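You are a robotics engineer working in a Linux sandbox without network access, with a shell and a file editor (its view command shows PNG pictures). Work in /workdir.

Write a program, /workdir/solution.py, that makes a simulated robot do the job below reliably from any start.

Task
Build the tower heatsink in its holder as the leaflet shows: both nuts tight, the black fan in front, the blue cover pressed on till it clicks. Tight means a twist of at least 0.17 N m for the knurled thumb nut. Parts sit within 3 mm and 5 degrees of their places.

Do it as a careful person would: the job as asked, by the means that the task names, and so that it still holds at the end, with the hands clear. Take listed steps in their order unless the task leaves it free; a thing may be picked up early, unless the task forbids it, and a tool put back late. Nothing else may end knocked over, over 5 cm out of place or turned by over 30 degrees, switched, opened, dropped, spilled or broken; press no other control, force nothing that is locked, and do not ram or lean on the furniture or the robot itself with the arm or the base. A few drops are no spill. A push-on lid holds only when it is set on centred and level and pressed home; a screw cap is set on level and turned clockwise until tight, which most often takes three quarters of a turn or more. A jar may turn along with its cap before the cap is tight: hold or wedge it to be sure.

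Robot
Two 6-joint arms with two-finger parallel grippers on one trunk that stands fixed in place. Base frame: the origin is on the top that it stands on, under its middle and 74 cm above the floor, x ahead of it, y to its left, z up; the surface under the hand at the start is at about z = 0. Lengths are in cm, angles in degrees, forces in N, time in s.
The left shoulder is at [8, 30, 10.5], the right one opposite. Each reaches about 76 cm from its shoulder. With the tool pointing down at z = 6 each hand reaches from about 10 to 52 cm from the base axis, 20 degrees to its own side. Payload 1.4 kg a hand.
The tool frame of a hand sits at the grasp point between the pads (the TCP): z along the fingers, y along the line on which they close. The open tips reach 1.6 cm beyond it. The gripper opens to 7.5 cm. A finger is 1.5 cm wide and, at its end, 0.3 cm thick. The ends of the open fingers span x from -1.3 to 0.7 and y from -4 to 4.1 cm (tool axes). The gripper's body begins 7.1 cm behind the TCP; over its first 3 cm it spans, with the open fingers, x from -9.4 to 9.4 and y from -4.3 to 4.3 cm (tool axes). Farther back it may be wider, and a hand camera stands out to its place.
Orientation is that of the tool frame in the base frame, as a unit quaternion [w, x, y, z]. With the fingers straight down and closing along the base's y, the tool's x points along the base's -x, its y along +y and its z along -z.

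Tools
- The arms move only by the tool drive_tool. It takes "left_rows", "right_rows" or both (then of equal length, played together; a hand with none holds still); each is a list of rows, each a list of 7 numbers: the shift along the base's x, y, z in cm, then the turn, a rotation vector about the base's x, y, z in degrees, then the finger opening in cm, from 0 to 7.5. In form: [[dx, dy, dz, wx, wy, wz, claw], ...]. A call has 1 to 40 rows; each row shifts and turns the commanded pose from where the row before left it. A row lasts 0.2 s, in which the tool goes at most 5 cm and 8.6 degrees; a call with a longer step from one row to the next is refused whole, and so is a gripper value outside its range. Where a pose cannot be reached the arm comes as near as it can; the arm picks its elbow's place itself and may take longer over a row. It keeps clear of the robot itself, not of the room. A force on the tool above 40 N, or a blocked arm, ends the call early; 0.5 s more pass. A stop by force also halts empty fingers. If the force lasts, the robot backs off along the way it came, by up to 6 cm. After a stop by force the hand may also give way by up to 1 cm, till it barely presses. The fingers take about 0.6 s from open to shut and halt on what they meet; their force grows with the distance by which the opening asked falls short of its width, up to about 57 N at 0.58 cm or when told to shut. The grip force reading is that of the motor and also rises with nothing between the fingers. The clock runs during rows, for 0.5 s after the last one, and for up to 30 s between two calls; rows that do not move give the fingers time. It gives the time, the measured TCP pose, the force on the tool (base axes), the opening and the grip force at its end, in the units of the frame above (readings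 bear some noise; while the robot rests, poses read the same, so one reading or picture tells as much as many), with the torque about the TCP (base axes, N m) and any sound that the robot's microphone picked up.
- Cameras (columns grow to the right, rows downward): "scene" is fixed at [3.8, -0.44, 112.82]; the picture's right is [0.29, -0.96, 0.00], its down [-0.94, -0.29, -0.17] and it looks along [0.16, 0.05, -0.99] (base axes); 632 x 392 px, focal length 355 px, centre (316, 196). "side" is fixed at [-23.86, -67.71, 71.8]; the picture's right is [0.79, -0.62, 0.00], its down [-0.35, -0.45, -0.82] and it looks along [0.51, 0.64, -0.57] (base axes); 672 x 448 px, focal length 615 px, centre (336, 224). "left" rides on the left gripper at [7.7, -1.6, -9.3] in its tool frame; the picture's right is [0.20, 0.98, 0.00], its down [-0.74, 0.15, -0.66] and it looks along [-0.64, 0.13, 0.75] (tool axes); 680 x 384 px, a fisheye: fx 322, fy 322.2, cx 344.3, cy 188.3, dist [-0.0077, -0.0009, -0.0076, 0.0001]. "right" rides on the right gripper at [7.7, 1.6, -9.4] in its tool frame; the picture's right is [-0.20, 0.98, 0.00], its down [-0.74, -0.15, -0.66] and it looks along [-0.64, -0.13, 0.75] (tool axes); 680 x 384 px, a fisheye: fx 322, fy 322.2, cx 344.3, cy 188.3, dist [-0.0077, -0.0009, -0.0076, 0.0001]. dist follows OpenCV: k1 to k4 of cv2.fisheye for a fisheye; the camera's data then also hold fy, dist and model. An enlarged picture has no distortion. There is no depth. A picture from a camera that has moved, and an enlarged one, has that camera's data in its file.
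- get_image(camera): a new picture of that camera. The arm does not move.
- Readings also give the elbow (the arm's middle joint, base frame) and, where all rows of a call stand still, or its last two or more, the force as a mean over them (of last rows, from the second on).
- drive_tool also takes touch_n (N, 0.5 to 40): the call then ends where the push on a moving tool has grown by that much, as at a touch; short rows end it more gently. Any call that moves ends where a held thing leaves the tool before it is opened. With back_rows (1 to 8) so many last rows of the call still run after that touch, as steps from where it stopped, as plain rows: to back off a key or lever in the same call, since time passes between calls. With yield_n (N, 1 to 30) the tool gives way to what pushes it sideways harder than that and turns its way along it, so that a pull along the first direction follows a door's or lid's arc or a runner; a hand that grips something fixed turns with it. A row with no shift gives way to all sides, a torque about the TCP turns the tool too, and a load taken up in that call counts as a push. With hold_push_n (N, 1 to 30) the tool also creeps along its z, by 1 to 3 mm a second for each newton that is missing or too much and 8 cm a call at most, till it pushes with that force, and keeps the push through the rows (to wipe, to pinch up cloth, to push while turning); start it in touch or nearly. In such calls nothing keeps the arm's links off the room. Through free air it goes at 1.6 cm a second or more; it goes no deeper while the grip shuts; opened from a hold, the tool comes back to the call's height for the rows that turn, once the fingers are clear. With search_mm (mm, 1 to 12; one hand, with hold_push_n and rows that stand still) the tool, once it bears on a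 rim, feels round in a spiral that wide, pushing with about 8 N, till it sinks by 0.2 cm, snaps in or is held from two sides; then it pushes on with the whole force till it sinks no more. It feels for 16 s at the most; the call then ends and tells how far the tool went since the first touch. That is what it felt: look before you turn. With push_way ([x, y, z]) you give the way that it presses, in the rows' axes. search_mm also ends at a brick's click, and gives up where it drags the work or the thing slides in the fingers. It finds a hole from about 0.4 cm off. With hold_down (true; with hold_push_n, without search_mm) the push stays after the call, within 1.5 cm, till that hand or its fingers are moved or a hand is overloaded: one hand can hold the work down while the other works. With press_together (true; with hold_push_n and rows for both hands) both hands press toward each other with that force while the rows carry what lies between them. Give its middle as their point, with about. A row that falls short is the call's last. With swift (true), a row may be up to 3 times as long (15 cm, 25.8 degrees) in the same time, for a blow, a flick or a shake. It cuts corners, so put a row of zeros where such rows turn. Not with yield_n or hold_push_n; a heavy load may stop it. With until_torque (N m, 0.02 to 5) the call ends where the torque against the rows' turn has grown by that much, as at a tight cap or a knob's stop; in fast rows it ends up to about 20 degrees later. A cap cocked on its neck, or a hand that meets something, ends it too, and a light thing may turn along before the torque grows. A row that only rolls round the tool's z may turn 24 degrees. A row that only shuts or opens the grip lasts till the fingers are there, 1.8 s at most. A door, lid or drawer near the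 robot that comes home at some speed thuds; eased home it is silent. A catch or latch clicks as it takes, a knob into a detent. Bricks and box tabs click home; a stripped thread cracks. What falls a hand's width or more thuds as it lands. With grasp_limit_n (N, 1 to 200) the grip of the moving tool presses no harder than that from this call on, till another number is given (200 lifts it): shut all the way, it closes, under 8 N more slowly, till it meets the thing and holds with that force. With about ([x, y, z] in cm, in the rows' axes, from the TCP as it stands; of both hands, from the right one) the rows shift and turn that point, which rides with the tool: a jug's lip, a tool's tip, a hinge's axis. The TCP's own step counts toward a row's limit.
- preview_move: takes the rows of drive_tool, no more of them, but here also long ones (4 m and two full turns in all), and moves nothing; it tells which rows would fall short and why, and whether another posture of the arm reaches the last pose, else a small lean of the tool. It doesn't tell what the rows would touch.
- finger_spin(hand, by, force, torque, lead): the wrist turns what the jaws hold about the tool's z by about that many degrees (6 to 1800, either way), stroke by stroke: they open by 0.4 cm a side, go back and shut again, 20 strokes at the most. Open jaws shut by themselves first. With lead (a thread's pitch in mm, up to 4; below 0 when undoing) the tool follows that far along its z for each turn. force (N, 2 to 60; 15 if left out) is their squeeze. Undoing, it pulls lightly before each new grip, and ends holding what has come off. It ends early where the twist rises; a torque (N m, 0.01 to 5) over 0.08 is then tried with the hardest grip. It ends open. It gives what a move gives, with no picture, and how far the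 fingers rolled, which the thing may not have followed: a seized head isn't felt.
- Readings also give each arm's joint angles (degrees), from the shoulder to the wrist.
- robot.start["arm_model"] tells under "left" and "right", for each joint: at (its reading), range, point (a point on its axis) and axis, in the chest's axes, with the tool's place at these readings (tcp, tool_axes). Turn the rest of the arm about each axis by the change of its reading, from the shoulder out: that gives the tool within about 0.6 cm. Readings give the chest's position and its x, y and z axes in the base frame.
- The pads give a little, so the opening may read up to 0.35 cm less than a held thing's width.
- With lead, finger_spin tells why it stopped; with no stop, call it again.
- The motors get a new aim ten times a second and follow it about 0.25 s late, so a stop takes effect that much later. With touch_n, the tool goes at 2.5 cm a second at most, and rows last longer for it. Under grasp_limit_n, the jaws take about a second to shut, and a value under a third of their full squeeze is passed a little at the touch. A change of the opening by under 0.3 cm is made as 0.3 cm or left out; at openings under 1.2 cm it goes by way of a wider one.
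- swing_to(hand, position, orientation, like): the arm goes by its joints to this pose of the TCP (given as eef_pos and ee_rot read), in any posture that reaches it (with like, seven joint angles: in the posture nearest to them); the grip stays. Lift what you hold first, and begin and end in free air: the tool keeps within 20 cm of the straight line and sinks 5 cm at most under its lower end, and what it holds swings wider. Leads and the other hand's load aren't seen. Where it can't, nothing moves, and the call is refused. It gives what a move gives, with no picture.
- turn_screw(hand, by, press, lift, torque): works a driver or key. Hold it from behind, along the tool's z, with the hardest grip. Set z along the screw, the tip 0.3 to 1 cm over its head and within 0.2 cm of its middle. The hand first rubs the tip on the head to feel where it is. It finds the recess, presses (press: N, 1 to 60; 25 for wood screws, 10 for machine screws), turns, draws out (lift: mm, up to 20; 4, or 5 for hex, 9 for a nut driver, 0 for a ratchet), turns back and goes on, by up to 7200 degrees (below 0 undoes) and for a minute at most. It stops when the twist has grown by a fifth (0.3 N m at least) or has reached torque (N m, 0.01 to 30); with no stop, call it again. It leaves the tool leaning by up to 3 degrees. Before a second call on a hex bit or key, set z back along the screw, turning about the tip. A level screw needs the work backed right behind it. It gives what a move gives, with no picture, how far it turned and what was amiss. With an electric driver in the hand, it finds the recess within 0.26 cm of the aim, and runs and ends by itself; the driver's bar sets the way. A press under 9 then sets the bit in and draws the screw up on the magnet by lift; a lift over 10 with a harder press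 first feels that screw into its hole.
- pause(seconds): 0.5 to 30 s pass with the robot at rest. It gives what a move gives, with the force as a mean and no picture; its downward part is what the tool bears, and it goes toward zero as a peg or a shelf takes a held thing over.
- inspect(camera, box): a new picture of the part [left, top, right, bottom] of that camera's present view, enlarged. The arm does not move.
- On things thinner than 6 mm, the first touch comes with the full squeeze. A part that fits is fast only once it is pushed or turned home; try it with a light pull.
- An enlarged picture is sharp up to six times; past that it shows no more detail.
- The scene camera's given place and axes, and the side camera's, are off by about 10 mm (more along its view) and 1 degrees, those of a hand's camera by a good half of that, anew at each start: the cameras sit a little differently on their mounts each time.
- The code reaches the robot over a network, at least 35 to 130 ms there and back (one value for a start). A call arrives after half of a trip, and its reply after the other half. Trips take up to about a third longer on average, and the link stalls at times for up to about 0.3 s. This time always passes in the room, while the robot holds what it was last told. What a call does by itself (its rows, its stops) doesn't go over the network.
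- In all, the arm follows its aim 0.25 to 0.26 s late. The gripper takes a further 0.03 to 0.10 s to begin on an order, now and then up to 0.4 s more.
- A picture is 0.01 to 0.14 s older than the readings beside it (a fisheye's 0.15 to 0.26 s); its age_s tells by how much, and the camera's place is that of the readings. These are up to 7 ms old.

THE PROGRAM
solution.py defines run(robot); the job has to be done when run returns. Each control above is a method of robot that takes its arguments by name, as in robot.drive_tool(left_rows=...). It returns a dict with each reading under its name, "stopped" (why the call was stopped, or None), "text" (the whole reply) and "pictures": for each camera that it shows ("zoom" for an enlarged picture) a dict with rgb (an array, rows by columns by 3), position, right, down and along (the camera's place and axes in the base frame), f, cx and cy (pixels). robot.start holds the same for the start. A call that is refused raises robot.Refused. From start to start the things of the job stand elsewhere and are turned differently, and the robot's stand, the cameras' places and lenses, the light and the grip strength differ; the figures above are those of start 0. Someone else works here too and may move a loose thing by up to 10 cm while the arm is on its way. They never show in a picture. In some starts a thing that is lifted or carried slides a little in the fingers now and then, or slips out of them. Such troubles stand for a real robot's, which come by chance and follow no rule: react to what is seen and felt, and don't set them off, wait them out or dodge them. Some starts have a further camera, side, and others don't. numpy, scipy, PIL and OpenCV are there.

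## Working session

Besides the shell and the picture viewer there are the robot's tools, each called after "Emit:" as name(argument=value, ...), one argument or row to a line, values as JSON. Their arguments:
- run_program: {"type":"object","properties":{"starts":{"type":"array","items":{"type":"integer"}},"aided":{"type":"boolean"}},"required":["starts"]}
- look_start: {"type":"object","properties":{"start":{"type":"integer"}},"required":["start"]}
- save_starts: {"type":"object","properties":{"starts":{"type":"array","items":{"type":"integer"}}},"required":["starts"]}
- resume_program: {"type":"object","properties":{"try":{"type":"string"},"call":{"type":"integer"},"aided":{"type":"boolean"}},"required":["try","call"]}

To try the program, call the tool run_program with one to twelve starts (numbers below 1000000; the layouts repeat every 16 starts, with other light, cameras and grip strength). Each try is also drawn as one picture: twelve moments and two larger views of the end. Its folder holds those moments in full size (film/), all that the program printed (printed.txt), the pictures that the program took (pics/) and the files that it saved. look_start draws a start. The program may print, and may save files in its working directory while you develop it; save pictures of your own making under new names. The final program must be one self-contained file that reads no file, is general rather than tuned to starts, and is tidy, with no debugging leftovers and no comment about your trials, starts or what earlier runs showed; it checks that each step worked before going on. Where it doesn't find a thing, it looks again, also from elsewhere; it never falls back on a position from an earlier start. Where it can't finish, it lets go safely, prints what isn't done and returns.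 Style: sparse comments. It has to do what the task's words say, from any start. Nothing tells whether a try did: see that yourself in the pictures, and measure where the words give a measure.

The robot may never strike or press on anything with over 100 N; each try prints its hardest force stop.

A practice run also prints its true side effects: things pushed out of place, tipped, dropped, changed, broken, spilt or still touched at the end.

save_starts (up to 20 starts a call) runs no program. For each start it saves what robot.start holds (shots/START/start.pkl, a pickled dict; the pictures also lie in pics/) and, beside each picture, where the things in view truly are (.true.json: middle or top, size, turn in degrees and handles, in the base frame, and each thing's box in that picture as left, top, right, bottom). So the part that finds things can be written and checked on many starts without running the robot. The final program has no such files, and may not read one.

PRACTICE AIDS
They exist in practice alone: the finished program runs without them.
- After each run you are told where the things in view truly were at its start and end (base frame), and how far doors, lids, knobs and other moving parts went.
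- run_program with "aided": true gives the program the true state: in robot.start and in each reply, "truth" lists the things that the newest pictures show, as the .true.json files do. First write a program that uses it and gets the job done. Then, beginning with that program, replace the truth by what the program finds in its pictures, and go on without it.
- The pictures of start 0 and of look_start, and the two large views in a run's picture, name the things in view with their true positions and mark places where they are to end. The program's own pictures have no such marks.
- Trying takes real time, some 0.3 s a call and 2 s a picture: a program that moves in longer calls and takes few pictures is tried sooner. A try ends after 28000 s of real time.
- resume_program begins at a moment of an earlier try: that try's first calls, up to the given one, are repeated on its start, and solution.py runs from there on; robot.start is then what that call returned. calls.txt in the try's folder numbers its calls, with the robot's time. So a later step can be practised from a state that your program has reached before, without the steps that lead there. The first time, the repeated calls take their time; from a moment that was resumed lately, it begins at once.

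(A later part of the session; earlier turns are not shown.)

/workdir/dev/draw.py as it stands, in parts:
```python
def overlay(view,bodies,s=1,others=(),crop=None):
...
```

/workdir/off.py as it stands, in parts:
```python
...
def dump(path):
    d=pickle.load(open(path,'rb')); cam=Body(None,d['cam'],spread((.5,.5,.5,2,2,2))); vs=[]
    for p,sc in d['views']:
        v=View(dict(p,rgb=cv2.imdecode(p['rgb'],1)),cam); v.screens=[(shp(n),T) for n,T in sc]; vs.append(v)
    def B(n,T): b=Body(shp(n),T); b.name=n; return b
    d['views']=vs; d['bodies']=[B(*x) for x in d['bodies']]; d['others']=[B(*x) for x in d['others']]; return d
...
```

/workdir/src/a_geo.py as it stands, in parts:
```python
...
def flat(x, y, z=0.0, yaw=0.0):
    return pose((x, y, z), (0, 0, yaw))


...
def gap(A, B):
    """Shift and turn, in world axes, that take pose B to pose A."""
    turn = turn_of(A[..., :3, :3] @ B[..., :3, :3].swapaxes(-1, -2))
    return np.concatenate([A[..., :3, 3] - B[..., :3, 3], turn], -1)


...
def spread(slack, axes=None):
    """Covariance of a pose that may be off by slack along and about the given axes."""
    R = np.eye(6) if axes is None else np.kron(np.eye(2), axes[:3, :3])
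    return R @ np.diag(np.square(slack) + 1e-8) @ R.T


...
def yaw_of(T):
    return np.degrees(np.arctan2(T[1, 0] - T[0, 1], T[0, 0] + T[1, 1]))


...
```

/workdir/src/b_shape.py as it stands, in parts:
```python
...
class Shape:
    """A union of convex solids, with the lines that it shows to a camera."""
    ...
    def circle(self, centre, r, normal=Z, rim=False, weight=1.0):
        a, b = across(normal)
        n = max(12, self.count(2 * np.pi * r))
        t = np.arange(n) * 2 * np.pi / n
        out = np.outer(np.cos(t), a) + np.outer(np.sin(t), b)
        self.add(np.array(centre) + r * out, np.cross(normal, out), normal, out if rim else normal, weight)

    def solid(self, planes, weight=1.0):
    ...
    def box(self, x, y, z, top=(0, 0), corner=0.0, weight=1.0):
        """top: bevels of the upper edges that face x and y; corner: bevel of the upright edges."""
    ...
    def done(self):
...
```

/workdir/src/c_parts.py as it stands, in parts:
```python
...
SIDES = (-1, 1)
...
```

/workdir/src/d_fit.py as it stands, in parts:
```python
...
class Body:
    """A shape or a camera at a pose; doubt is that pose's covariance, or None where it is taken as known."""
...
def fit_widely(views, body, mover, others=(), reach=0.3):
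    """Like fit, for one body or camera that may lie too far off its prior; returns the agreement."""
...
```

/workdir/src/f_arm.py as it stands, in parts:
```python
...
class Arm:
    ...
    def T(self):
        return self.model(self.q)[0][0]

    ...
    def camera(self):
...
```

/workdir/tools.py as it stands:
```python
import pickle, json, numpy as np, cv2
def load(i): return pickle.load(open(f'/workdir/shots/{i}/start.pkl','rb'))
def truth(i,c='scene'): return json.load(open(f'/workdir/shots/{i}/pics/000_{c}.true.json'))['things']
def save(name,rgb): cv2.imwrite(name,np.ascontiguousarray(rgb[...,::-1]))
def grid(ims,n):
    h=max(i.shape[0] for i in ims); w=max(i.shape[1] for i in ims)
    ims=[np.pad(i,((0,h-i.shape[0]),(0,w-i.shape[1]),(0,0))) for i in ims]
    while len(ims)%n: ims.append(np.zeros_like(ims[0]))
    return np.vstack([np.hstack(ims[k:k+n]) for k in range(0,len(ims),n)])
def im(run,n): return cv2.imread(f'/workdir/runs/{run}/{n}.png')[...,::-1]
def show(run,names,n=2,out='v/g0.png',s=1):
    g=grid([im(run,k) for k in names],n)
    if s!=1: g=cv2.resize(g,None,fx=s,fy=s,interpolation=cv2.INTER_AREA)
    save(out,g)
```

```bash
cd /workdir && cat src/j_steps.py dev/base.py dev/draw.py dev/t.py dev/t2.py build.sh lg.sh last.sh vw.py off.py
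```

```text
# ---------------------------------------------------------------- the steps of the leaflet

BAR_Z, NUT_Z, THREAD_START, STUD_TOP, PIPE_TOP, LEAD = 2.2, 3.0, 3.45, PLATE + STUD_H, PLATE + 0.5 + PIPE_H, 0.08
TIGHT = 0.3
BUILDING = {
    "base": leaning((0, 0, 0.5), 90, (20, 25), 5.2, 5.9, 3.4 * Z),
    "pipe": leaning((0.6, 0, 5), 0, (45, 40, 50), 2 * (LEG_Y + PIPE_R), OPEN, -3 * X),
    "bar": leaning((3.9, 0, 0.2), 0, (0, -3), 2.8, 4.6, 2.6 * Z),
    "pack": leaning((0, -0.8, 0.9), 90, (25, 30, 20), 5.2, 7, 2.2 * Z),
    "black fan": leaning((-0.6, 0.7, 5.6), 90, (45, 50, 40), 2.51, 4.4, 3.5 * Z),
    "white fan": leaning((-0.6, -0.7, 5.6), -90, (50, 45, 55), 2.51, 4.4, 3.5 * Z),
    "cover": leaning((0, 0.4, 0.35), 90, (30, 35, 25), 4.8, 6.6, 2.2 * Z),
}


class Job(Hands):
    def place(self, x, z, yaw=0.0):
        return self.holder.T @ flat(x, 0, z, yaw)

    def next_one(self, name):
        return min(self.named(name), key=lambda b: b.T[0, 3] if name == "pipe" else norm(b.T[:2, 3] - self.holder.T[:2, 3]))

    def region(self, x, y, z):
        return carry(self.holder.T, lattice(x, y, z, 2))

    def put(self, arm, goal, mouth, focus, hover=1.0):
        arm.go(raised(goal(), mouth + hover) @ inv(arm.grip), 0.3)
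        self.feed(arm, goal, mouth, focus)

    def last(self, name):
        return [b for b in self.built[1:] if b.name == name][-1]

    def set_base(self):
        arm, T = self.right, self.place(0, PLATE)
        self.fetch(self.next_one("base"), arm, BUILDING["base"])
        focus = self.region((-6, 6), (-3, 3), (1, 4))
        arm.go(raised(T, 5.2) @ inv(arm.grip), 0.3)
        self.align(arm, lambda: T, 5.2, focus, 0.2)
        self.feed(arm, lambda: T, 0.57, focus)
        self.lower(arm, T)
        self.seated(arm, self.let_go(arm), T)

    def set_pipe(self, x):
        arm, T = self.left, self.place(x, PLATE + 0.5)
        self.fetch(self.next_one("pipe"), arm, BUILDING["pipe"])
        self.put(arm, lambda: T, COMB_TOP - PLATE - 0.8, self.region((-2, 2), (-4, 4), (2, 9)), 1.2)
        self.lower(arm, T)
        self.seated(arm, self.let_go(arm), T)

    def set_bar(self):
        arm, T = self.right, self.place(0, BAR_Z)
        self.fetch(self.next_one("bar"), arm, BUILDING["bar"])
        leaning_in = T @ pose((3.9, 0, 0), (0, -17, 0)) @ pose((-3.9, 0, 0))
        arm.go(raised(leaning_in, 15.3) @ inv(arm.grip), 0.3)
        self.align(arm, lambda: leaning_in, 15.3, self.region((-5.5, 5.5), (-3, 3), (12, 15)), 0.2)
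        arm.line(raised(T, 4) @ inv(arm.grip), touch_n=12)
        self.feed(arm, lambda: self.over("base", 0, BAR_Z), STUD_TOP - BAR_Z, self.region((-5.5, 5.5), (-2, 2), (2, 5)))
        self.lower(arm, T)
        self.seated(arm, self.let_go(arm), T)

    def over(self, name, x, z, yaw=0.0):
        """A place that is reckoned from where a built part was last seen."""
        T = self.last(name).T
        return flat(*T[:2, 3], 0, yaw_of(T)) @ flat(x, 0, z, yaw)

    def stroke_span(self, arm, stud, grasp):
        """The longest span of yaws through which the hand can turn a nut on a stud."""
        yaws, free = np.arange(-60, 190, 2.0), True
        for z in (0, 1.2):
            q, room = arm.solve([stud @ flat(0, 0, z, yaw) @ grasp.T for yaw in yaws])
            spare = [b for b in self.built[1:] if b.name in ("base", "bar")]
            free &= (room > 2) & (arm.clearance(q, 3.0, spare, other=False) > 0.25)
        runs = np.flatnonzero(np.diff(np.r_[0, free, 0])).reshape(-1, 2) - [0, 1]
        return max(yaws[runs], key=np.ptp, default=np.zeros(2))

    def set_nut(self, x, pitches):
        arm, stud = self.right, self.place(x, NUT_Z)
        grasps = leaning((0, 0, 0.3), 0, pitches, 2 * NUT_R, 3.8, 2.2 * Z)
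        spans = {g: self.stroke_span(arm, stud, g) for g in grasps}
        note('spans', *spans.values())
        widest = max(np.ptp(span) for span in spans.values())
        self.fetch(self.next_one("nut"), arm, [g for g in grasps if np.ptp(spans[g]) > 0.8 * widest])
        low, high = spans[arm.grasp]
        focus = self.region((x - 1.5, x + 1.5), (-1.5, 1.5), (3, 5.5))
        self.put(arm, lambda: self.over("bar", x, THREAD_START, high - 4), STUD_TOP - THREAD_START, focus)
        arm.line(self.over("bar", x, THREAD_START - 0.1, high - 4) @ inv(arm.grip), 0.15)
        keep(self, 'nut%+d' % x)
        self.screw(arm, x, low, high)
        self.seated(arm, self.let_go(arm), stud)

    def screw(self, arm, x, low, high):
        def postures(yaws):
            z = max(THREAD_START - LEAD * turned / 360, NUT_Z)
            return arm.solve([self.over("bar", x, z, yaw) @ inv(arm.grip) for yaw in yaws], arm.q)[0]

        def yaw_now():
            return wrap(yaw_of(inv(self.last("bar").T) @ arm.load) - high) + high

        def regrip():
            back = postures(np.linspace(yaw_now(), high, rows + 1)[1:])
            return np.vstack([arm.aim, back, back[-1], back[-1]]), [3.0] * (rows + 2) + [0.0]

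        turned, rows = 0, int((high - low) / 7.5) + 1
        stopped = arm.follow(postures(np.linspace(yaw_now(), low, 2 * rows + 1)[1:]), until_torque=TIGHT)
        while not stopped and turned < 3000:
            q, claws = regrip()
            q = np.vstack([q, postures(np.linspace(high, low, rows + 1)[1:])])
            stopped = arm.follow(q, claws + [0.0] * rows, until_torque=TIGHT)
            turned += high - low
            note('stroke', turned, yaw_now(), arm.torque, arm.force, arm.opening, truly(self, arm.held)[:40])
        keep(self, 'snug%+d' % x)
        for _ in range(3):
            arm.follow(*regrip())
            for yaw in np.arange(high - 3, low - 1, -3):
                arm.follow(postures([yaw]))
                note('tighten', yaw, yaw_now(), arm.torque, arm.opening, truly(self, arm.held)[:40])
                if arm.torque[2] > TIGHT:
                    return

    def on_pipes(self, z):
        """The middle of the pipes' tips, at a height."""
        tips = np.array([carry(b.T, (0, 0, PIPE_H)) - x * self.holder.T[:3, 0]
                         for b, x in zip([b for b in self.built[1:] if b.name == "pipe"], (PITCH, 0, -PITCH))])
        return flat(*(tips.min(0) + tips.max(0))[:2] / 2, z, yaw_of(self.holder.T))

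    def set_pack(self, level):
        arm, z = self.right, COMB_TOP + level * PACK_H
        self.fetch(self.next_one("pack"), arm, BUILDING["pack"])
        keep(self, 'held_pack%d' % level)
        self.put(arm, lambda: self.on_pipes(z), PIPE_TOP - z, self.region((-3, 3), (-4.2, 4.2), (11, 16.5)))
        self.lower(arm, self.place(0, z))
        self.seated(arm, self.let_go(arm), self.place(0, z))

    def set_fan(self, name, side):
        arm, yaw = self.right, 90 + 90 * side
        self.fetch(self.next_one(name), arm, BUILDING[name])
        keep(self, 'held_' + name[:5])
        focus = self.region((side * 1, side * 5.2), (-4.5, 4.5), (11, 21))

        def goal():
            T = self.last("pack").T
            return flat(*T[:2, 3], 0, yaw_of(T)) @ flat(side * FAN_X, 0, COMB_TOP, yaw)

        arm.go(raised(goal(), 4 * PACK_H + 1.5) @ inv(arm.grip), 0.3)
        self.bring_watcher(arm, self.place(side * 2, 14)[:3, 3])
        self.align(arm, goal, 4 * PACK_H + 1.0, focus)
        keep(self, 'over_' + name[:5])

    def retry(self, step, *args):
        for _ in range(4):
            try:
                return step(*args)
            except Dropped as trouble:
                note(trouble)
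                (arm,) = [a for a in self.arms if a.held]
                body, T, arm.held = arm.held, arm.load, None
                arm.jaws(OPEN)
                self.add(body.name, body).expect(flat(*T[:2, 3], 0, yaw_of(T)), ON_TABLE)
                self.study(arm, body)

import pickle, os, time
np.set_printoptions(precision=2,suppress=True,linewidth=200)
class Spy:
    def __init__(s,r,n=0): s.r=r; s.n=n; s.start=r.start; s.Refused=r.Refused; s.truth={}; s.t=0
    def __getattr__(s,k):
        f=getattr(s.r,k)
        def g(**kw):
            s.n+=1; out=f(**kw); s.t=out.get('t',s.t)
            if out.get('truth'): s.truth=out['truth']
            if k not in('get_image','inspect'):
                h='left' if 'left_rows' in kw or kw.get('hand')=='left' else 'right'; rows=np.array(kw.get(h+'_rows',[[0]*7]))
                extra=[l for l in out['text'].split('\n') if any(w in l.lower() for w in('sound','click','thud','crack','short','search','slid'))]
                CALLS.write('%d %s t%.0f %s n%d d%s c%.2f %s -> p%s F%s M%s o%.2f g%.0f %s %s\n'%(s.n,k[:5],s.t,h[0],len(rows),rows[:,:6].sum(0),rows[-1,6],{a:b for a,b in kw.items() if 'rows' not in a} or '',np.array(out[h+'_eef_pos']),np.array(out.get(h+'_mean force',out[h+'_wrist_force'])),np.array(out[h+'_ft_torque']),out[h+'_opening'],out[h+'_finger_force'],out['stopped'] or '',extra or '')); CALLS.flush()
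            return out
        return g
CALLS=open('moves.txt','w'); LOG=open('log.txt','w'); SPY=[None]; T0=time.time()
def note(*a):
    line=' '.join('%.2f'%x if isinstance(x,(float,np.floating)) else str(x) for x in a)
    LOG.write('%d %s\n'%(SPY[0].n,line)); LOG.flush(); CALLS.write('# '+line+'\n')
def snap(label,views,bodies,others=()):
    os.makedirs('dbg',exist_ok=True)
    if DUMP: pickle.dump(dict(views=[(dict(v.picture,rgb=cv2.imencode('.jpg',v.rgb,[1,96,cv2.IMWRITE_JPEG_SAMPLING_FACTOR,cv2.IMWRITE_JPEG_SAMPLING_FACTOR_444])[1]),[(nm(s),T) for s,T in v.screens]) for v in views],cam=views[0].camera.T,prior=views[0].camera.prior,doubt=views[0].camera.doubt,bodies=[(nm(b.shape),b.T) for b in bodies],others=[(nm(b.shape),b.T) for b in others],truth=SPY[0].truth),open('dbg/%04d_%s.pkl'%(SPY[0].n,label),'wb'))
    ims=[overlay(v,bodies,1,others) for v in views]; h=max(i.shape[0] for i in ims)
    cv2.imwrite('dbg/%04d_%s.jpg'%(SPY[0].n,label),np.hstack([np.pad(i,((0,h-i.shape[0]),(0,0),(0,0))) for i in ims])[...,::-1])
class P(pickle.Pickler):
    def persistent_id(s,o):
        if isinstance(o,Spy): return 'robot'
        for k,v in SHAPES.items():
            if o is v: return k
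    def reducer_override(s,o):
        if isinstance(o,type) and o.__name__ in globals() and globals()[o.__name__] is o and o.__module__==P.__module__: return (eval,('__import__("builtins").G["%s"]'%o.__name__,))
        return NotImplemented
class U(pickle.Unpickler):
    def persistent_load(s,k): return SPY[0] if k=='robot' else SHAPES[k]
import builtins; builtins.G=globals()
def keep(job,label):
    P(open('ck_%s.pkl'%label,'wb')).dump((SPY[0].n,job.robot.start,job)); note('CHECKPOINT',label,'t=%.0f real=%.0f'%(SPY[0].t,time.time()-T0))
def restore(robot,path):
    SPY[0]=Spy(robot); n,start,job=U(open(path,'rb')).load(); SPY[0].n=n; SPY[0].start=start; return job
TRUE={'base':'copper base','pipe':'heat pipe','bar':'clamp bar','nut':'thumb nut','pack':'fin pack','cover':'top cover','black fan':'fan','white fan':'fan'}
def truly(job,body):
    """true centre/yaw/tilt of the nearest such thing, and my estimate, both from the holder"""
    tr=SPY[0].truth
    if not tr or body is None: return ''
    if isinstance(tr,dict): tr=tr.get('things',tr)
    h=job.holder.T; H=np.array([32,-5.5,0] if h[0,3]<34.7 else [37,-10.5,0])
    T=next((a.T@a.grip for a in job.arms if a.held is body),body.T); T=inv(h)@T
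    c=carry(T,(body.shape.low+body.shape.high)/2)
    ts=[t for t in tr if TRUE[body.name] in t['name']]
    if not ts: return 'unseen'
    t=min(ts,key=lambda t:norm(t['centre']-H-c))
    return 'TRUE %s yaw %s tilt %s | mine %s %.1f %.1f'%(t['centre']-H,t['yaw'],t['tilt'],c,wrap(yaw_of(T)-90,180),tilt_of(T))
DUMP=True
def nm(s): return next((k for k,v in SHAPES.items() if v is s),None) or round(2*(s.lines[:,1].max()-FINGER[-1,4]),1)
def overlay(view,bodies,s=1,others=(),crop=None):
    o=cv2.resize(view.rgb,None,fx=s,fy=s,interpolation=cv2.INTER_CUBIC) if s!=1 else view.rgb.copy()
    U=[]
    for b in bodies:
        t=Trace(view,b,[*bodies,*others])
        if len(t.P)<2: continue
        t.search(3); m,w=t.match(1.5); U.append(t.u)
        for u,k in zip(t.u,w):
            cv2.circle(o,tuple(((u*s-.5)*16).astype(int).tolist()),12,(255,0,255) if k>.3 else (255,255,0) if k>.1 else (0,0,255),-1,cv2.LINE_AA,4)
    if crop and U:
        u=U[-1]*s; lo=np.maximum(u.min(0)-crop,0).astype(int); hi=(u.max(0)+crop).astype(int); o=o[lo[1]:hi[1],lo[0]:hi[0]]
    return o
def fitsize(o,n):
    k=n/max(o.shape[:2]); return cv2.resize(o,None,fx=k,fy=k,interpolation=cv2.INTER_AREA if k<1 else cv2.INTER_CUBIC)
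def run(robot):
    SPY[0]=robot=Spy(robot); j=Job(robot); j.survey()
    note([(b.name,b.T[:2,3],round(yaw_of(b.T))) for b in j.things+j.built])
    for a in j.arms:
        j.calibrate(a); note(a.errors[:15])
        if a is j.left: j.park(a)
    keep(j,'cal')
    j.retry(j.set_base); keep(j,'base')
    for x in (PITCH,0,-PITCH): j.retry(j.set_pipe,x)
    keep(j,'pipes')
    j.retry(j.set_bar); keep(j,'bar')
    j.retry(j.set_nut,-STUD_X,(-30,-25,-20)); keep(j,'nut1')
    j.retry(j.set_nut,STUD_X,(0,-3,-6)); keep(j,'nut2')
    for k in range(4): j.retry(j.set_pack,k); keep(j,'pack%d'%k)
def run(robot):
    j=restore(robot,'/workdir/runs/028_start3/ck_over_white.pkl'); arm=j.right; self=j
    T=j.place(FAN_X,12.8,180)
    arm.grip=inv(arm.T)@pose((-.1,.2,.05))@arm.load
    for d in [(0,0,0),(.15,0,0),(0,.15,0),(-.15,0,0),(0,-.15,0),(.3,0,0),(0,.3,0),(-.3,0,0),(0,-.3,0),(0,0,2),(0,0,-2)]:
        S=pose((*d[:2],0))@T@flat(0,0,0,d[2])@inv(arm.grip)
        arm.line(raised(S,0.8)); arm.line(raised(S,0.25)); arm.settle(raised(S,0.25),0.06,4); a=gap(arm.load,T)
        arm.line(raised(S,-0.5),0.15); b=gap(arm.load,T); f=arm.force
        if b[2]<-.1: arm.line(raised(S,-1.2),0.15)
        note(d,a[[0,1,2,5]],b[[0,1,2,5]],f,gap(arm.load,T)[[0,1,2,5]],arm.force)
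        if d==(0,0,0): j.watch(arm,self.region((1, 5.2), (-4.5, 4.5), (11, 21))) if 0 else j.left.look(); note(truly(j,arm.held))
        arm.line(raised(S,0.7),0.3)
#!/bin/sh
cd /workdir; cat src/[a-y]_*.py dev/draw.py dev/base.py "$@" > solution.py; python3 -m py_compile solution.py
#!/bin/sh
# lg.sh PATTERN [N] [RUN]
cd /workdir; R=$(ls -d runs/${3:-}* | tail -1); grep -E "^[0-9]+ +($1)" $R/log.txt | tail -${2:-60} | sed 's/  */ /g; s/\[ /[/g; s/ \]/]/g; s/\b0\./\./g' | cut -c1-${W:-150}
#!/bin/sh
cd /workdir; R=$(ls -d runs/* | tail -1); echo $R
if [ "$1" = m ]; then cut -c1-200 $R/moves.txt | tail -${2:-60}; else cut -c1-260 $R/log.txt | tail -${2:-60}; fi
ls $R/dbg 2>/dev/null | grep jpg | tail -${3:-12} | tr '\n' ' '
import sys,glob,cv2,numpy as np
R=sorted(glob.glob('/workdir/runs/*'))[-1]
args=sys.argv[1:]
if args[0].startswith('r='): R=glob.glob('/workdir/runs/%03d_*'%int(args.pop(0)[2:]))[0]
W=1300
if args[0].startswith('w='): W=int(args.pop(0)[2:])
ims=[cv2.imread(sorted(glob.glob(R+'/dbg/*'+a+'*jpg') or glob.glob(R+'/pics/*'+a+'*png') or glob.glob(R+'/'+a))[0]) for a in args]
rows=[];row=[]
for i in ims:
    if row and sum(k.shape[1] for k in row)+i.shape[1]>1400: rows.append(row); row=[]
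    row.append(i)
rows.append(row)
rows=[np.hstack([np.pad(i,((0,max(k.shape[0] for k in r)-i.shape[0]),(0,0),(0,0))) for i in r]) for r in rows]
w=max(r.shape[1] for r in rows); o=np.vstack([np.pad(r,((0,0),(0,w-r.shape[1]),(0,0))) for r in rows])
k=min(1,W/w); cv2.imwrite('/workdir/v/a.png',cv2.resize(o,None,fx=k,fy=k,interpolation=cv2.INTER_AREA))
exec(open("/workdir/vt.py").read())
import os
os.makedirs('/tmp/off',exist_ok=True); _d=os.getcwd(); os.chdir('/tmp/off'); exec(open('/workdir/dev/base.py').read()); os.chdir(_d)
class FR:
    start=None; Refused=Exception
def note(*a): print(*['%.2f'%x if isinstance(x,(float,np.floating)) else x for x in a])
G=builtins.G; G['note']=note
def ck(run,label):
    import glob
    return restore(FR(),glob.glob('/workdir/runs/%03d_*/ck_%s.pkl'%(run,label))[0])
def why(a,q,opening=None):
    P,r=a.balls(np.atleast_2d(q),opening); out=[]
    for b in a.obstacles():
        d=b.shape.distance(carry(inv(b.T),P[0]),r+3)-r
        if d.min()<3: out.append((getattr(b,'name','wall'),round(d.min(),2),int(d.argmin())-len(r),P[0][d.argmin()],r[d.argmin()]))
    return out
def shp(n): return SHAPES[n] if isinstance(n,str) else make_fingers(n)
def dump(path):
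    d=pickle.load(open(path,'rb')); cam=Body(None,d['cam'],spread((.5,.5,.5,2,2,2))); vs=[]
    for p,sc in d['views']:
        v=View(dict(p,rgb=cv2.imdecode(p['rgb'],1)),cam); v.screens=[(shp(n),T) for n,T in sc]; vs.append(v)
    def B(n,T): b=Body(shp(n),T); b.name=n; return b
    d['views']=vs; d['bodies']=[B(*x) for x in d['bodies']]; d['others']=[B(*x) for x in d['others']]; return d
def pfit(make,p,free,cases,reach=(6,4,3,2.5,2.5),sig=.3):
    """cases: (views, body, others, mover); make(p)->Shape"""
    p=dict(p); p0=dict(p)
    for r in reach:
        S=make(p); D={k:make({**p,k:p[k]+.004}) for k in free}
        H=np.eye(len(free))/sig**2; g=np.array([(p0[k]-p[k])/sig**2 for k in free]); sc=[]
        for views,body,others,mover in cases:
            body.shape=S; fit(views,[body],r*.02,others); sc.append(agreement(views,body,others))
            Js=[];ws=[];ms=[]
            for v in views:
                t=Trace(v,body,others)
                if len(t.P)<8: continue
                t.search(r); m,w=t.match(r*.5); sl=t.slopes(); eye=carry(inv(body.T),v.camera.T[:3,3]); cols=[]
                for k in free:
                    P=D[k].edges(eye)[0]
                    if len(P)!=len(S.edges(eye)[0]): print('count',k); cols.append(0*m); continue
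                    d=(P[t.index]-t.P)/.004; d[norm(d)>5]=0; cols.append((sl*(d@body.T[:3,:3].T)).sum(1))
                Js.append(np.c_[np.array(cols).T,sl,np.radians(np.cross(t.world-body.T[:3,3],sl))]); ws.append(w*t.weight/r**2); ms.append(m)
            if not Js: continue
            J,w,m=np.vstack(Js),np.concatenate(ws),np.concatenate(ms); A=(J.T*w)@J; b=J.T@(w*m); n=len(free)
            K=A[:n,n:]@np.linalg.inv(A[n:,n:]+np.linalg.inv(spread((.5,.5,.5,2,2,2)))); H+=A[:n,:n]-K@A[n:,:n]; g+=b[:n]-K@b[n:]
        for k,s in zip(free,np.linalg.solve(H,g)): p[k]+=float(s)
    print('agree',np.round(sc,2)); print({k:'%.3f+-%.3f'%(p[k],s) for k,s in zip(free,np.sqrt(np.diag(np.linalg.inv(H))))}); return p
```

```bash
cd /workdir && ls runs | tail -12; ls runs/028*/dbg | tail -30; ls runs/028*/; ls v pics | head -40; cat vt.py; cat start0/pics/000_scene.true.json 2>/dev/null | head -50; ls shots/3 shots/3/pics
```

```text
018_start3
019_start3
020_start3
021_start3
022_start3
023_start3
024_start3
025_start3
026_start3
027_start3
028_start3
029_start3
0525_watch.jpg
0525_watch.pkl
0527_rib.jpg
0527_rib.pkl
0529_rib.jpg
0529_rib.pkl
0532_fix.jpg
0532_fix.pkl
0532_watch.jpg
0532_watch.pkl
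0534_rib.jpg
0534_rib.pkl
0536_rib.jpg
0536_rib.pkl
0539_fix.jpg
0539_fix.pkl
0539_watch.jpg
0539_watch.pkl
0541_rib.jpg
0541_rib.pkl
0543_rib.jpg
0543_rib.pkl
0546_fix.jpg
0546_fix.pkl
0546_watch.jpg
0546_watch.pkl
0548_rib.jpg
0548_rib.pkl
0550_rib.jpg
0550_rib.pkl
calls.txt
ck_held_white.pkl
ck_over_white.pkl
dbg
film
film.png
log.txt
moves.txt
pics
printed.txt
solution.py
pics:

v:
a.png
b.png
c.png
cams.pkl
d.png
e.png
g0.png
g1.png
g2.png
h.pkl
k1.pkl
import glob,sys,time
from tools import *
for f in sorted(glob.glob('/workdir/src/[a-y]_*.py')): exec(compile(open(f).read(),f,'exec'))
np.set_printoptions(precision=2,suppress=True,linewidth=200)
exec(open('/workdir/dev/draw.py').read())
class Fake:
    def __init__(s,st): s.start=load(st)
shots/3:
pics
start.pkl

shots/3/pics:
000_left.json
000_left.png
000_left.true.json
000_right.json
000_right.png
000_right.true.json
000_scene.json
000_scene.png
000_scene.true.json
000_side.json
000_side.png
000_side.true.json
```

View /workdir/start0/pics/000_side.png

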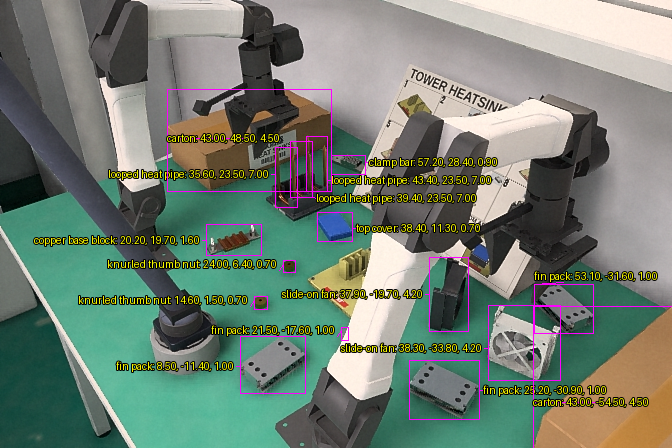

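```bash
cd /workdir && ls runs/028*/dbg | grep jpg | tr '\n' ' '; python3 vw.py r=28 0525_watch 0532_watch
```

```text
0489_study.jpg 0491_study.jpg 0496_grip.jpg 0501_study.jpg 0504_study.jpg 0506_study.jpg 0512_grip.jpg 0519_fix.jpg 0519_watch.jpg 0522_fix.jpg 0522_watch.jpg 0525_fix.jpg 0525_watch.jpg 0527_rib.jpg 0529_rib.jpg 0532_fix.jpg 0532_watch.jpg 0534_rib.jpg 0536_rib.jpg 0539_fix.jpg 0539_watch.jpg 0541_rib.jpg 0543_rib.jpg 0546_fix.jpg 0546_watch.jpg 0548_rib.jpg 0550_rib.jpg 
```

View /workdir/v/a.png

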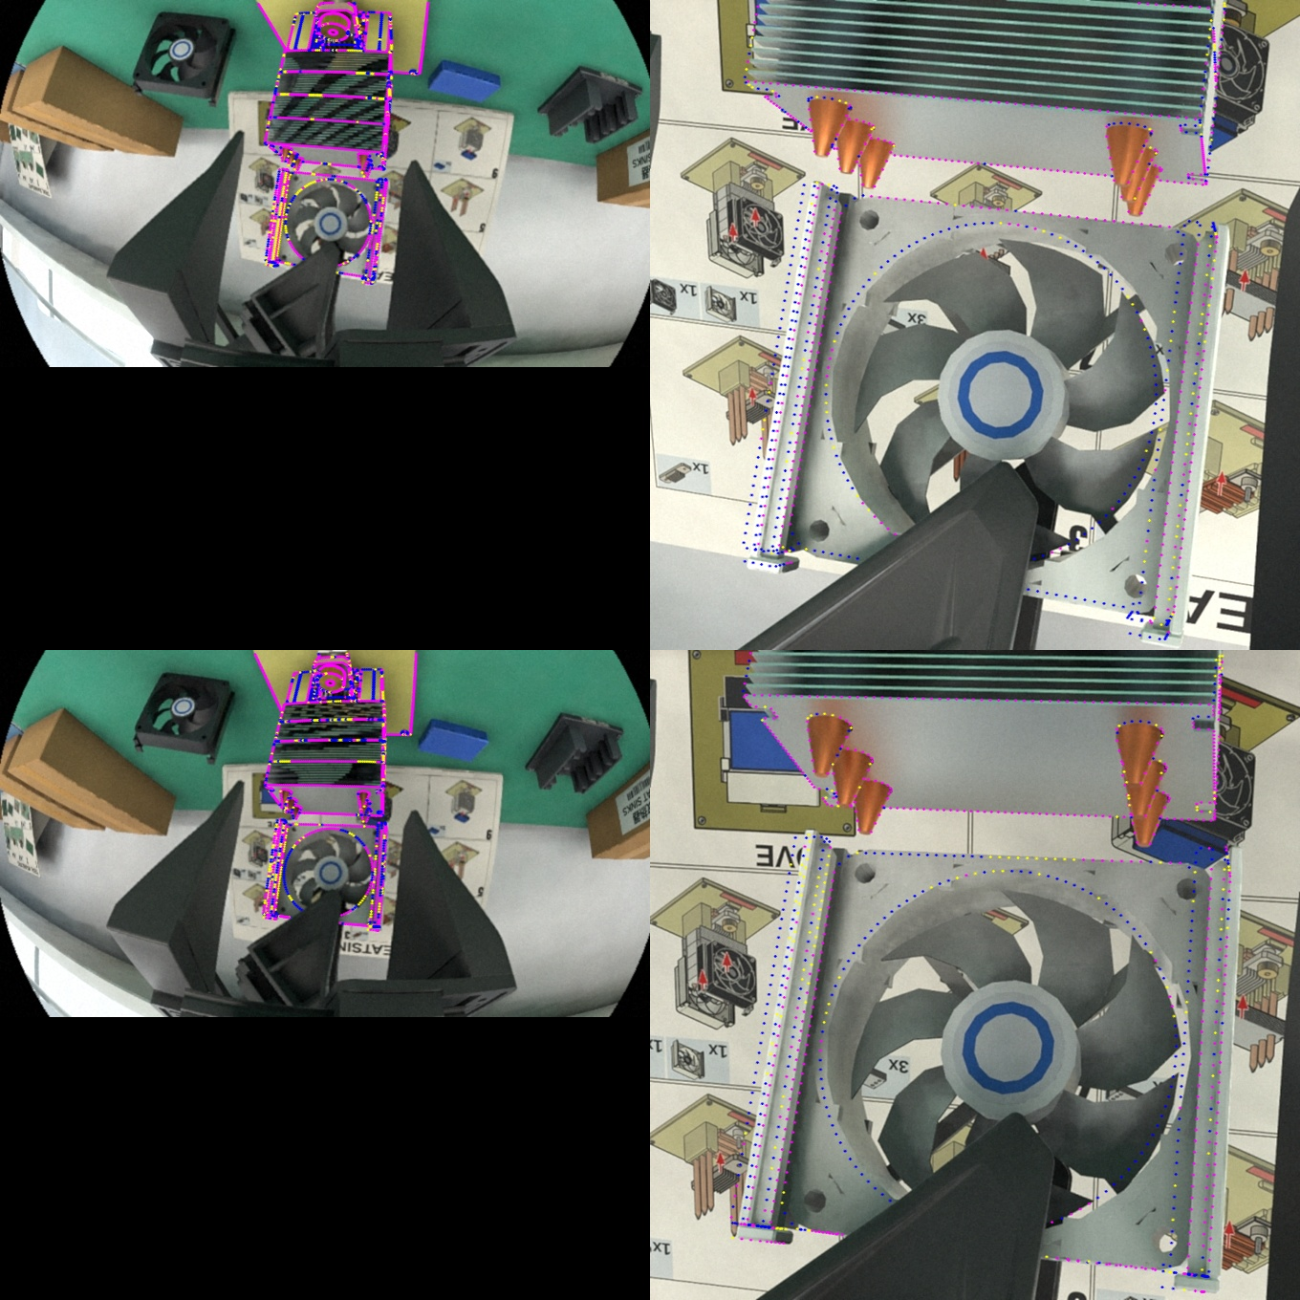

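```bash
cd /workdir && cat > d8.py <<'E'
exec(open('off.py').read())
import glob
ims=[]
for n in ('0522','0539','0546'):
    d=dump(glob.glob('runs/028*/dbg/%s_watch.pkl'%n)[0]); ims.append(d['views'][1].rgb)
    print(n,d['cam'][:3,3],d['cam'][:3,2],d['bodies'][-1].T[:3,3],[ (t['name'],t['centre'],t['yaw'],t['tilt']) for t in d['truth'] if 'fan' in t['name']])
d=dump(glob.glob('runs/028*/dbg/0512_grip.pkl')[0]); ims.append(np.pad(d['views'][0].rgb,((0,296),(0,0),(0,0))))
cv2.imwrite('v/a.png',np.vstack([np.hstack(ims[:2]),np.hstack(ims[2:])])[...,::-1])
E
python3 d8.py
```

```text
0522 [31.61 11.42 21.76] [ 0.29 -0.9  -0.32] [ 40.01 -10.05  13.72] [('slide-on fan', [35.1, -26.2, 4.2], -116.0, 0), ('slide-on fan', [40.2, -10.2, 18.0], 90.0, 0)]
0539 [20.41  6.6  17.89] [ 0.73 -0.67 -0.16] [39.95 -9.85 13.73] [('slide-on fan', [35.1, -26.2, 4.2], -116.0, 0), ('slide-on fan', [40.2, -10.2, 17.9], 90.0, 0)]
0546 [21.17  5.8  22.09] [ 0.7  -0.64 -0.31] [40.06 -9.91 13.68] [('slide-on fan', [35.1, -26.2, 4.2], -116.0, 0), ('slide-on fan', [40.2, -10.2, 17.9], 90.0, 0)]
```

View /workdir/v/a.png

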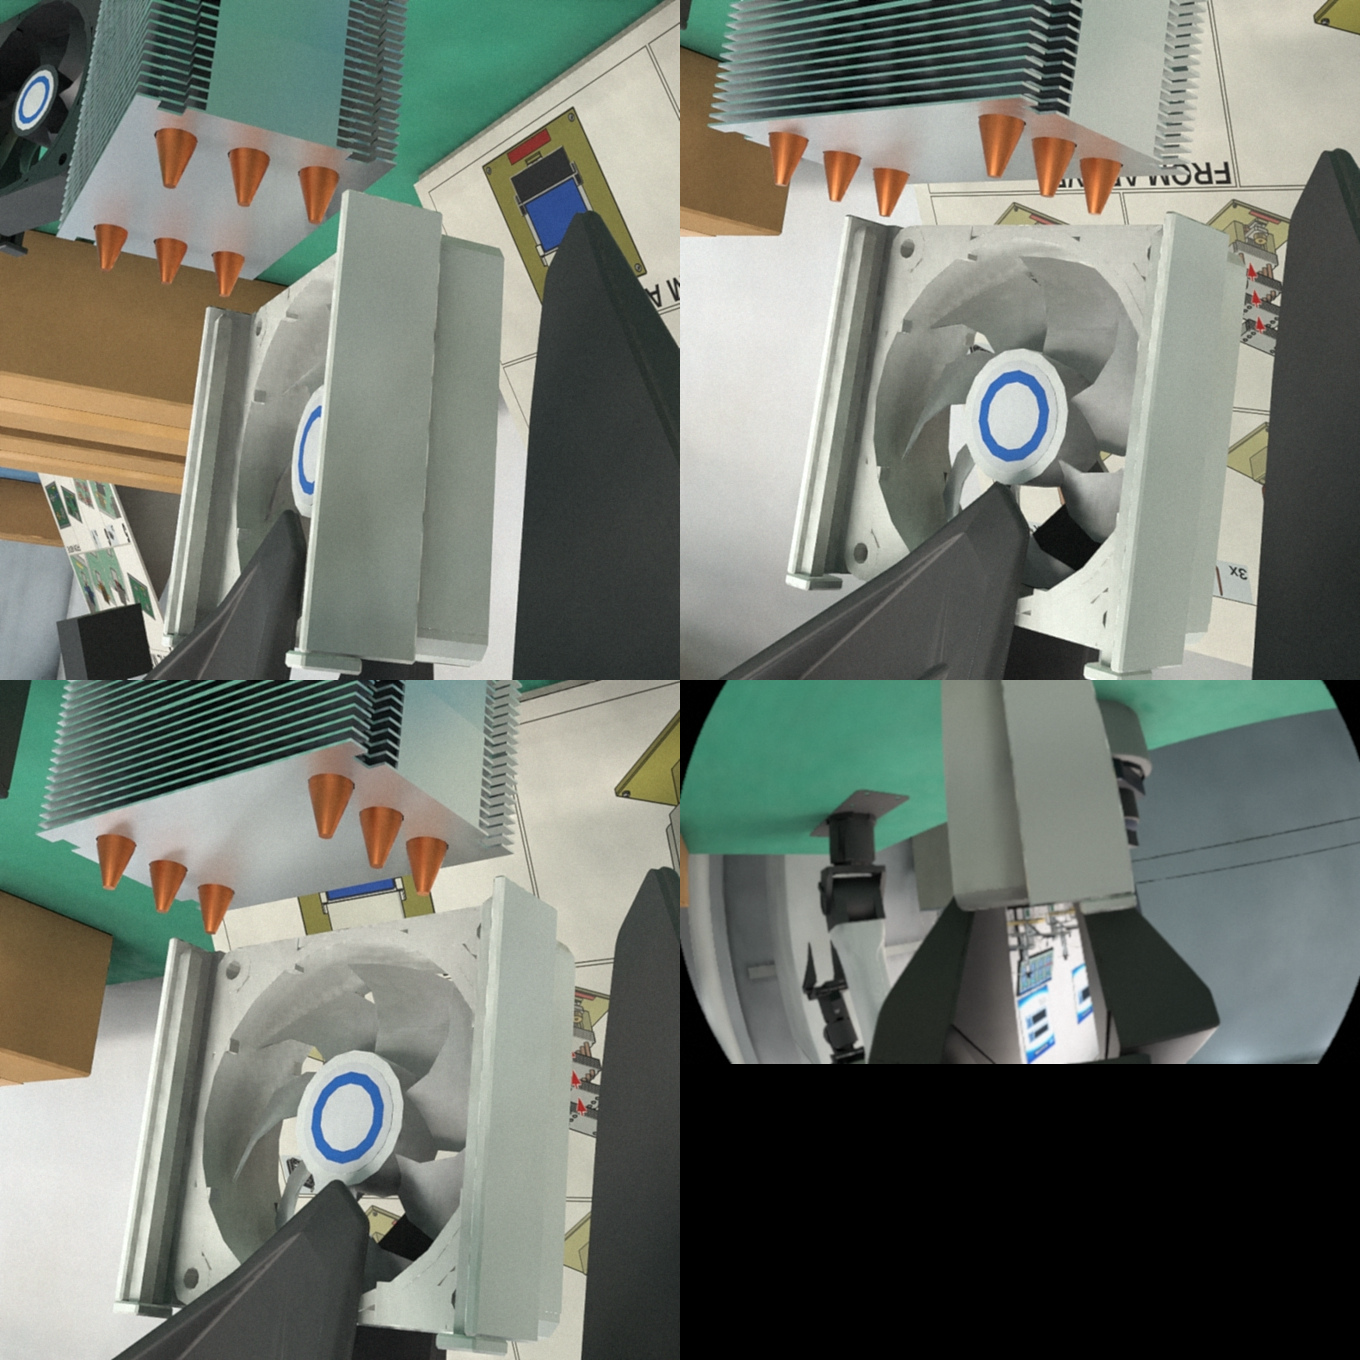

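```bash
cd /workdir && cat > d8.py <<'E'
exec(open('off.py').read())
import glob
ds={n:dump(glob.glob('runs/028*/dbg/%s_watch.pkl'%n)[0]) for n in ('0522','0525','0532','0539','0546')}
print([t for t in ds['0522']['truth'] if 'fan' in t['name'] or 'pack' in t['name']])
for n,d in ds.items(): print(n,[(b.name,b.T[:3,3],round(yaw_of(b.T),1)) for b in d['bodies'] if b.name in('holder','pack','fan')][::2])
def mk(p):
    s = Shape(0.15)
    W,H=p['W'],p['H']
    bevels = [(0, i, j, W-p['b'] + H * (j > 0)) for i in SIDES for j in SIDES]
    s.solid([(-1, 0, 0, p['xo']), (1, 0, 0, p['xi']), (0, -1, 0, W), (0, 1, 0, W), (0, 0, -1, 0), (0, 0, 1, H)] + bevels)
    for i in SIDES:
        s.box((p['ro'], p['ri']), (i * p['ry'], i * p['rY']), (p['r0'], p['rH']))
        s.box((p['ro'], p['xi']), (i * W, i * p['ry']), (0, 8), weight=0)
        s.box((p['sx'], p['sX']), (i * p['sy'], i * p['sY']), (p['rH'], p['sH']))
        s.box((p['bx'], p['bX']), (i * p['by'], i * p['ry']), (p['b0'], p['rH']), weight=0.5)
        for j in SIDES:
            s.circle((p['xi'], i*p['hy'], H/2+j*p['hz']), p['hr'], X, weight=2)
    s.circle((p['xi'], 0, H/2), p['R'], X, weight=0.5)
    for r in ('g1','g2'): s.circle((p['gx'], 0, H/2), p[r], X, weight=2)
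    return s.done()
p=dict(W=4,H=8,b=.37,xo=1.85,xi=.66,ro=-.18,ri=1.82,ry=4.26,rY=4.51,r0=0,rH=8.03,sx=.78,sX=1.82,sy=3.74,sY=4.51,sH=8.3,bx=1.25,bX=1.61,by=3.93,b0=0,hy=3.5,hz=3.5,hr=.22,R=3.7,gx=.67,g1=.72,g2=.92)
S=mk(p)
H=ds['0522']['bodies'][0].T
T=flat(40.2-37,-10.2+10.5,0); T=H@flat(3.2,.3,13.75,180)
fan=Body(S,T,spread((.3,.3,.3,2,2,2)))
views=[v for d in ds.values() for v in d['views'][1:]]
for v in views: v.camera.doubt=None
print(fit_widely(views,fan,fan), gap(fan.T,T))
ims=[overlay(v,[fan]) for v in views]
cv2.imwrite('v/a.png',np.vstack([np.hstack(ims[:2]),np.hstack(ims[2:4])])[...,::-1])
E
python3 d8.py
```

```text
[{'name': 'fin pack', 'centre': [37.0, -10.5, 5.8], 'size': [8.4, 5.2, 2.0], 'yaw': 90.0, 'tilt': 0, 'foot_top_z': [4.8, 6.8]}, {'name': 'fin pack', 'centre': [37.0, -10.5, 9.8], 'size': [8.4, 5.2, 2.0], 'yaw': 90.0, 'tilt': 0, 'foot_top_z': [8.8, 10.8]}, {'name': 'fin pack', 'centre': [37.0, -10.5, 7.8], 'size': [8.4, 5.2, 2.0], 'yaw': -90.0, 'tilt': 0, 'foot_top_z': [6.8, 8.8]}, {'name': 'fin pack', 'centre': [37.0, -10.5, 11.8], 'size': [8.4, 5.2, 2.0], 'yaw': 90.0, 'tilt': 0, 'foot_top_z': [10.8, 12.8]}, {'name': 'slide-on fan', 'centre': [35.1, -26.2, 4.2], 'size': [9.0, 3.7, 8.3], 'yaw': -116.0, 'tilt': 0, 'foot_top_z': [0.0, 8.3]}, {'name': 'slide-on fan', 'centre': [40.2, -10.2, 18.0], 'size': [9.0, 3.7, 8.3], 'yaw': 90.0, 'tilt': 0, 'foot_top_z': [13.8, 22.1]}]
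0522 [('holder', array([ 36.7 , -10.11,  -0.  ]), np.float64(-0.7)), ('pack', array([ 36.71, -10.11,   6.8 ]), np.float64(-0.6)), ('pack', array([ 36.69, -10.07,  10.78]), np.float64(-0.9))]
0525 [('holder', array([ 36.7 , -10.11,  -0.  ]), np.float64(-0.7)), ('pack', array([ 36.73, -10.11,   6.81]), np.float64(-0.7)), ('pack', array([ 36.64, -10.07,  10.76]), np.float64(-0.7))]
0532 [('holder', array([ 36.7 , -10.11,  -0.  ]), np.float64(-0.7)), ('pack', array([ 36.74, -10.1 ,   6.81]), np.float64(-0.7)), ('pack', array([ 36.63, -10.08,  10.77]), np.float64(-0.8))]
0539 [('holder', array([ 36.7 , -10.11,  -0.  ]), np.float64(-0.7)), ('pack', array([ 36.73, -10.11,   6.81]), np.float64(-0.8)), ('pack', array([ 36.65, -10.07,  10.76]), np.float64(-0.2))]
0546 [('holder', array([ 36.7 , -10.11,  -0.  ]), np.float64(-0.7)), ('pack', array([ 36.72, -10.12,   6.81]), np.float64(-0.7)), ('pack', array([ 36.66, -10.04,  10.77]), np.float64(-0.6))]
0.4033054158962457 [ 0.05  0.03 -0.01  0.19 -0.06  0.54]
```

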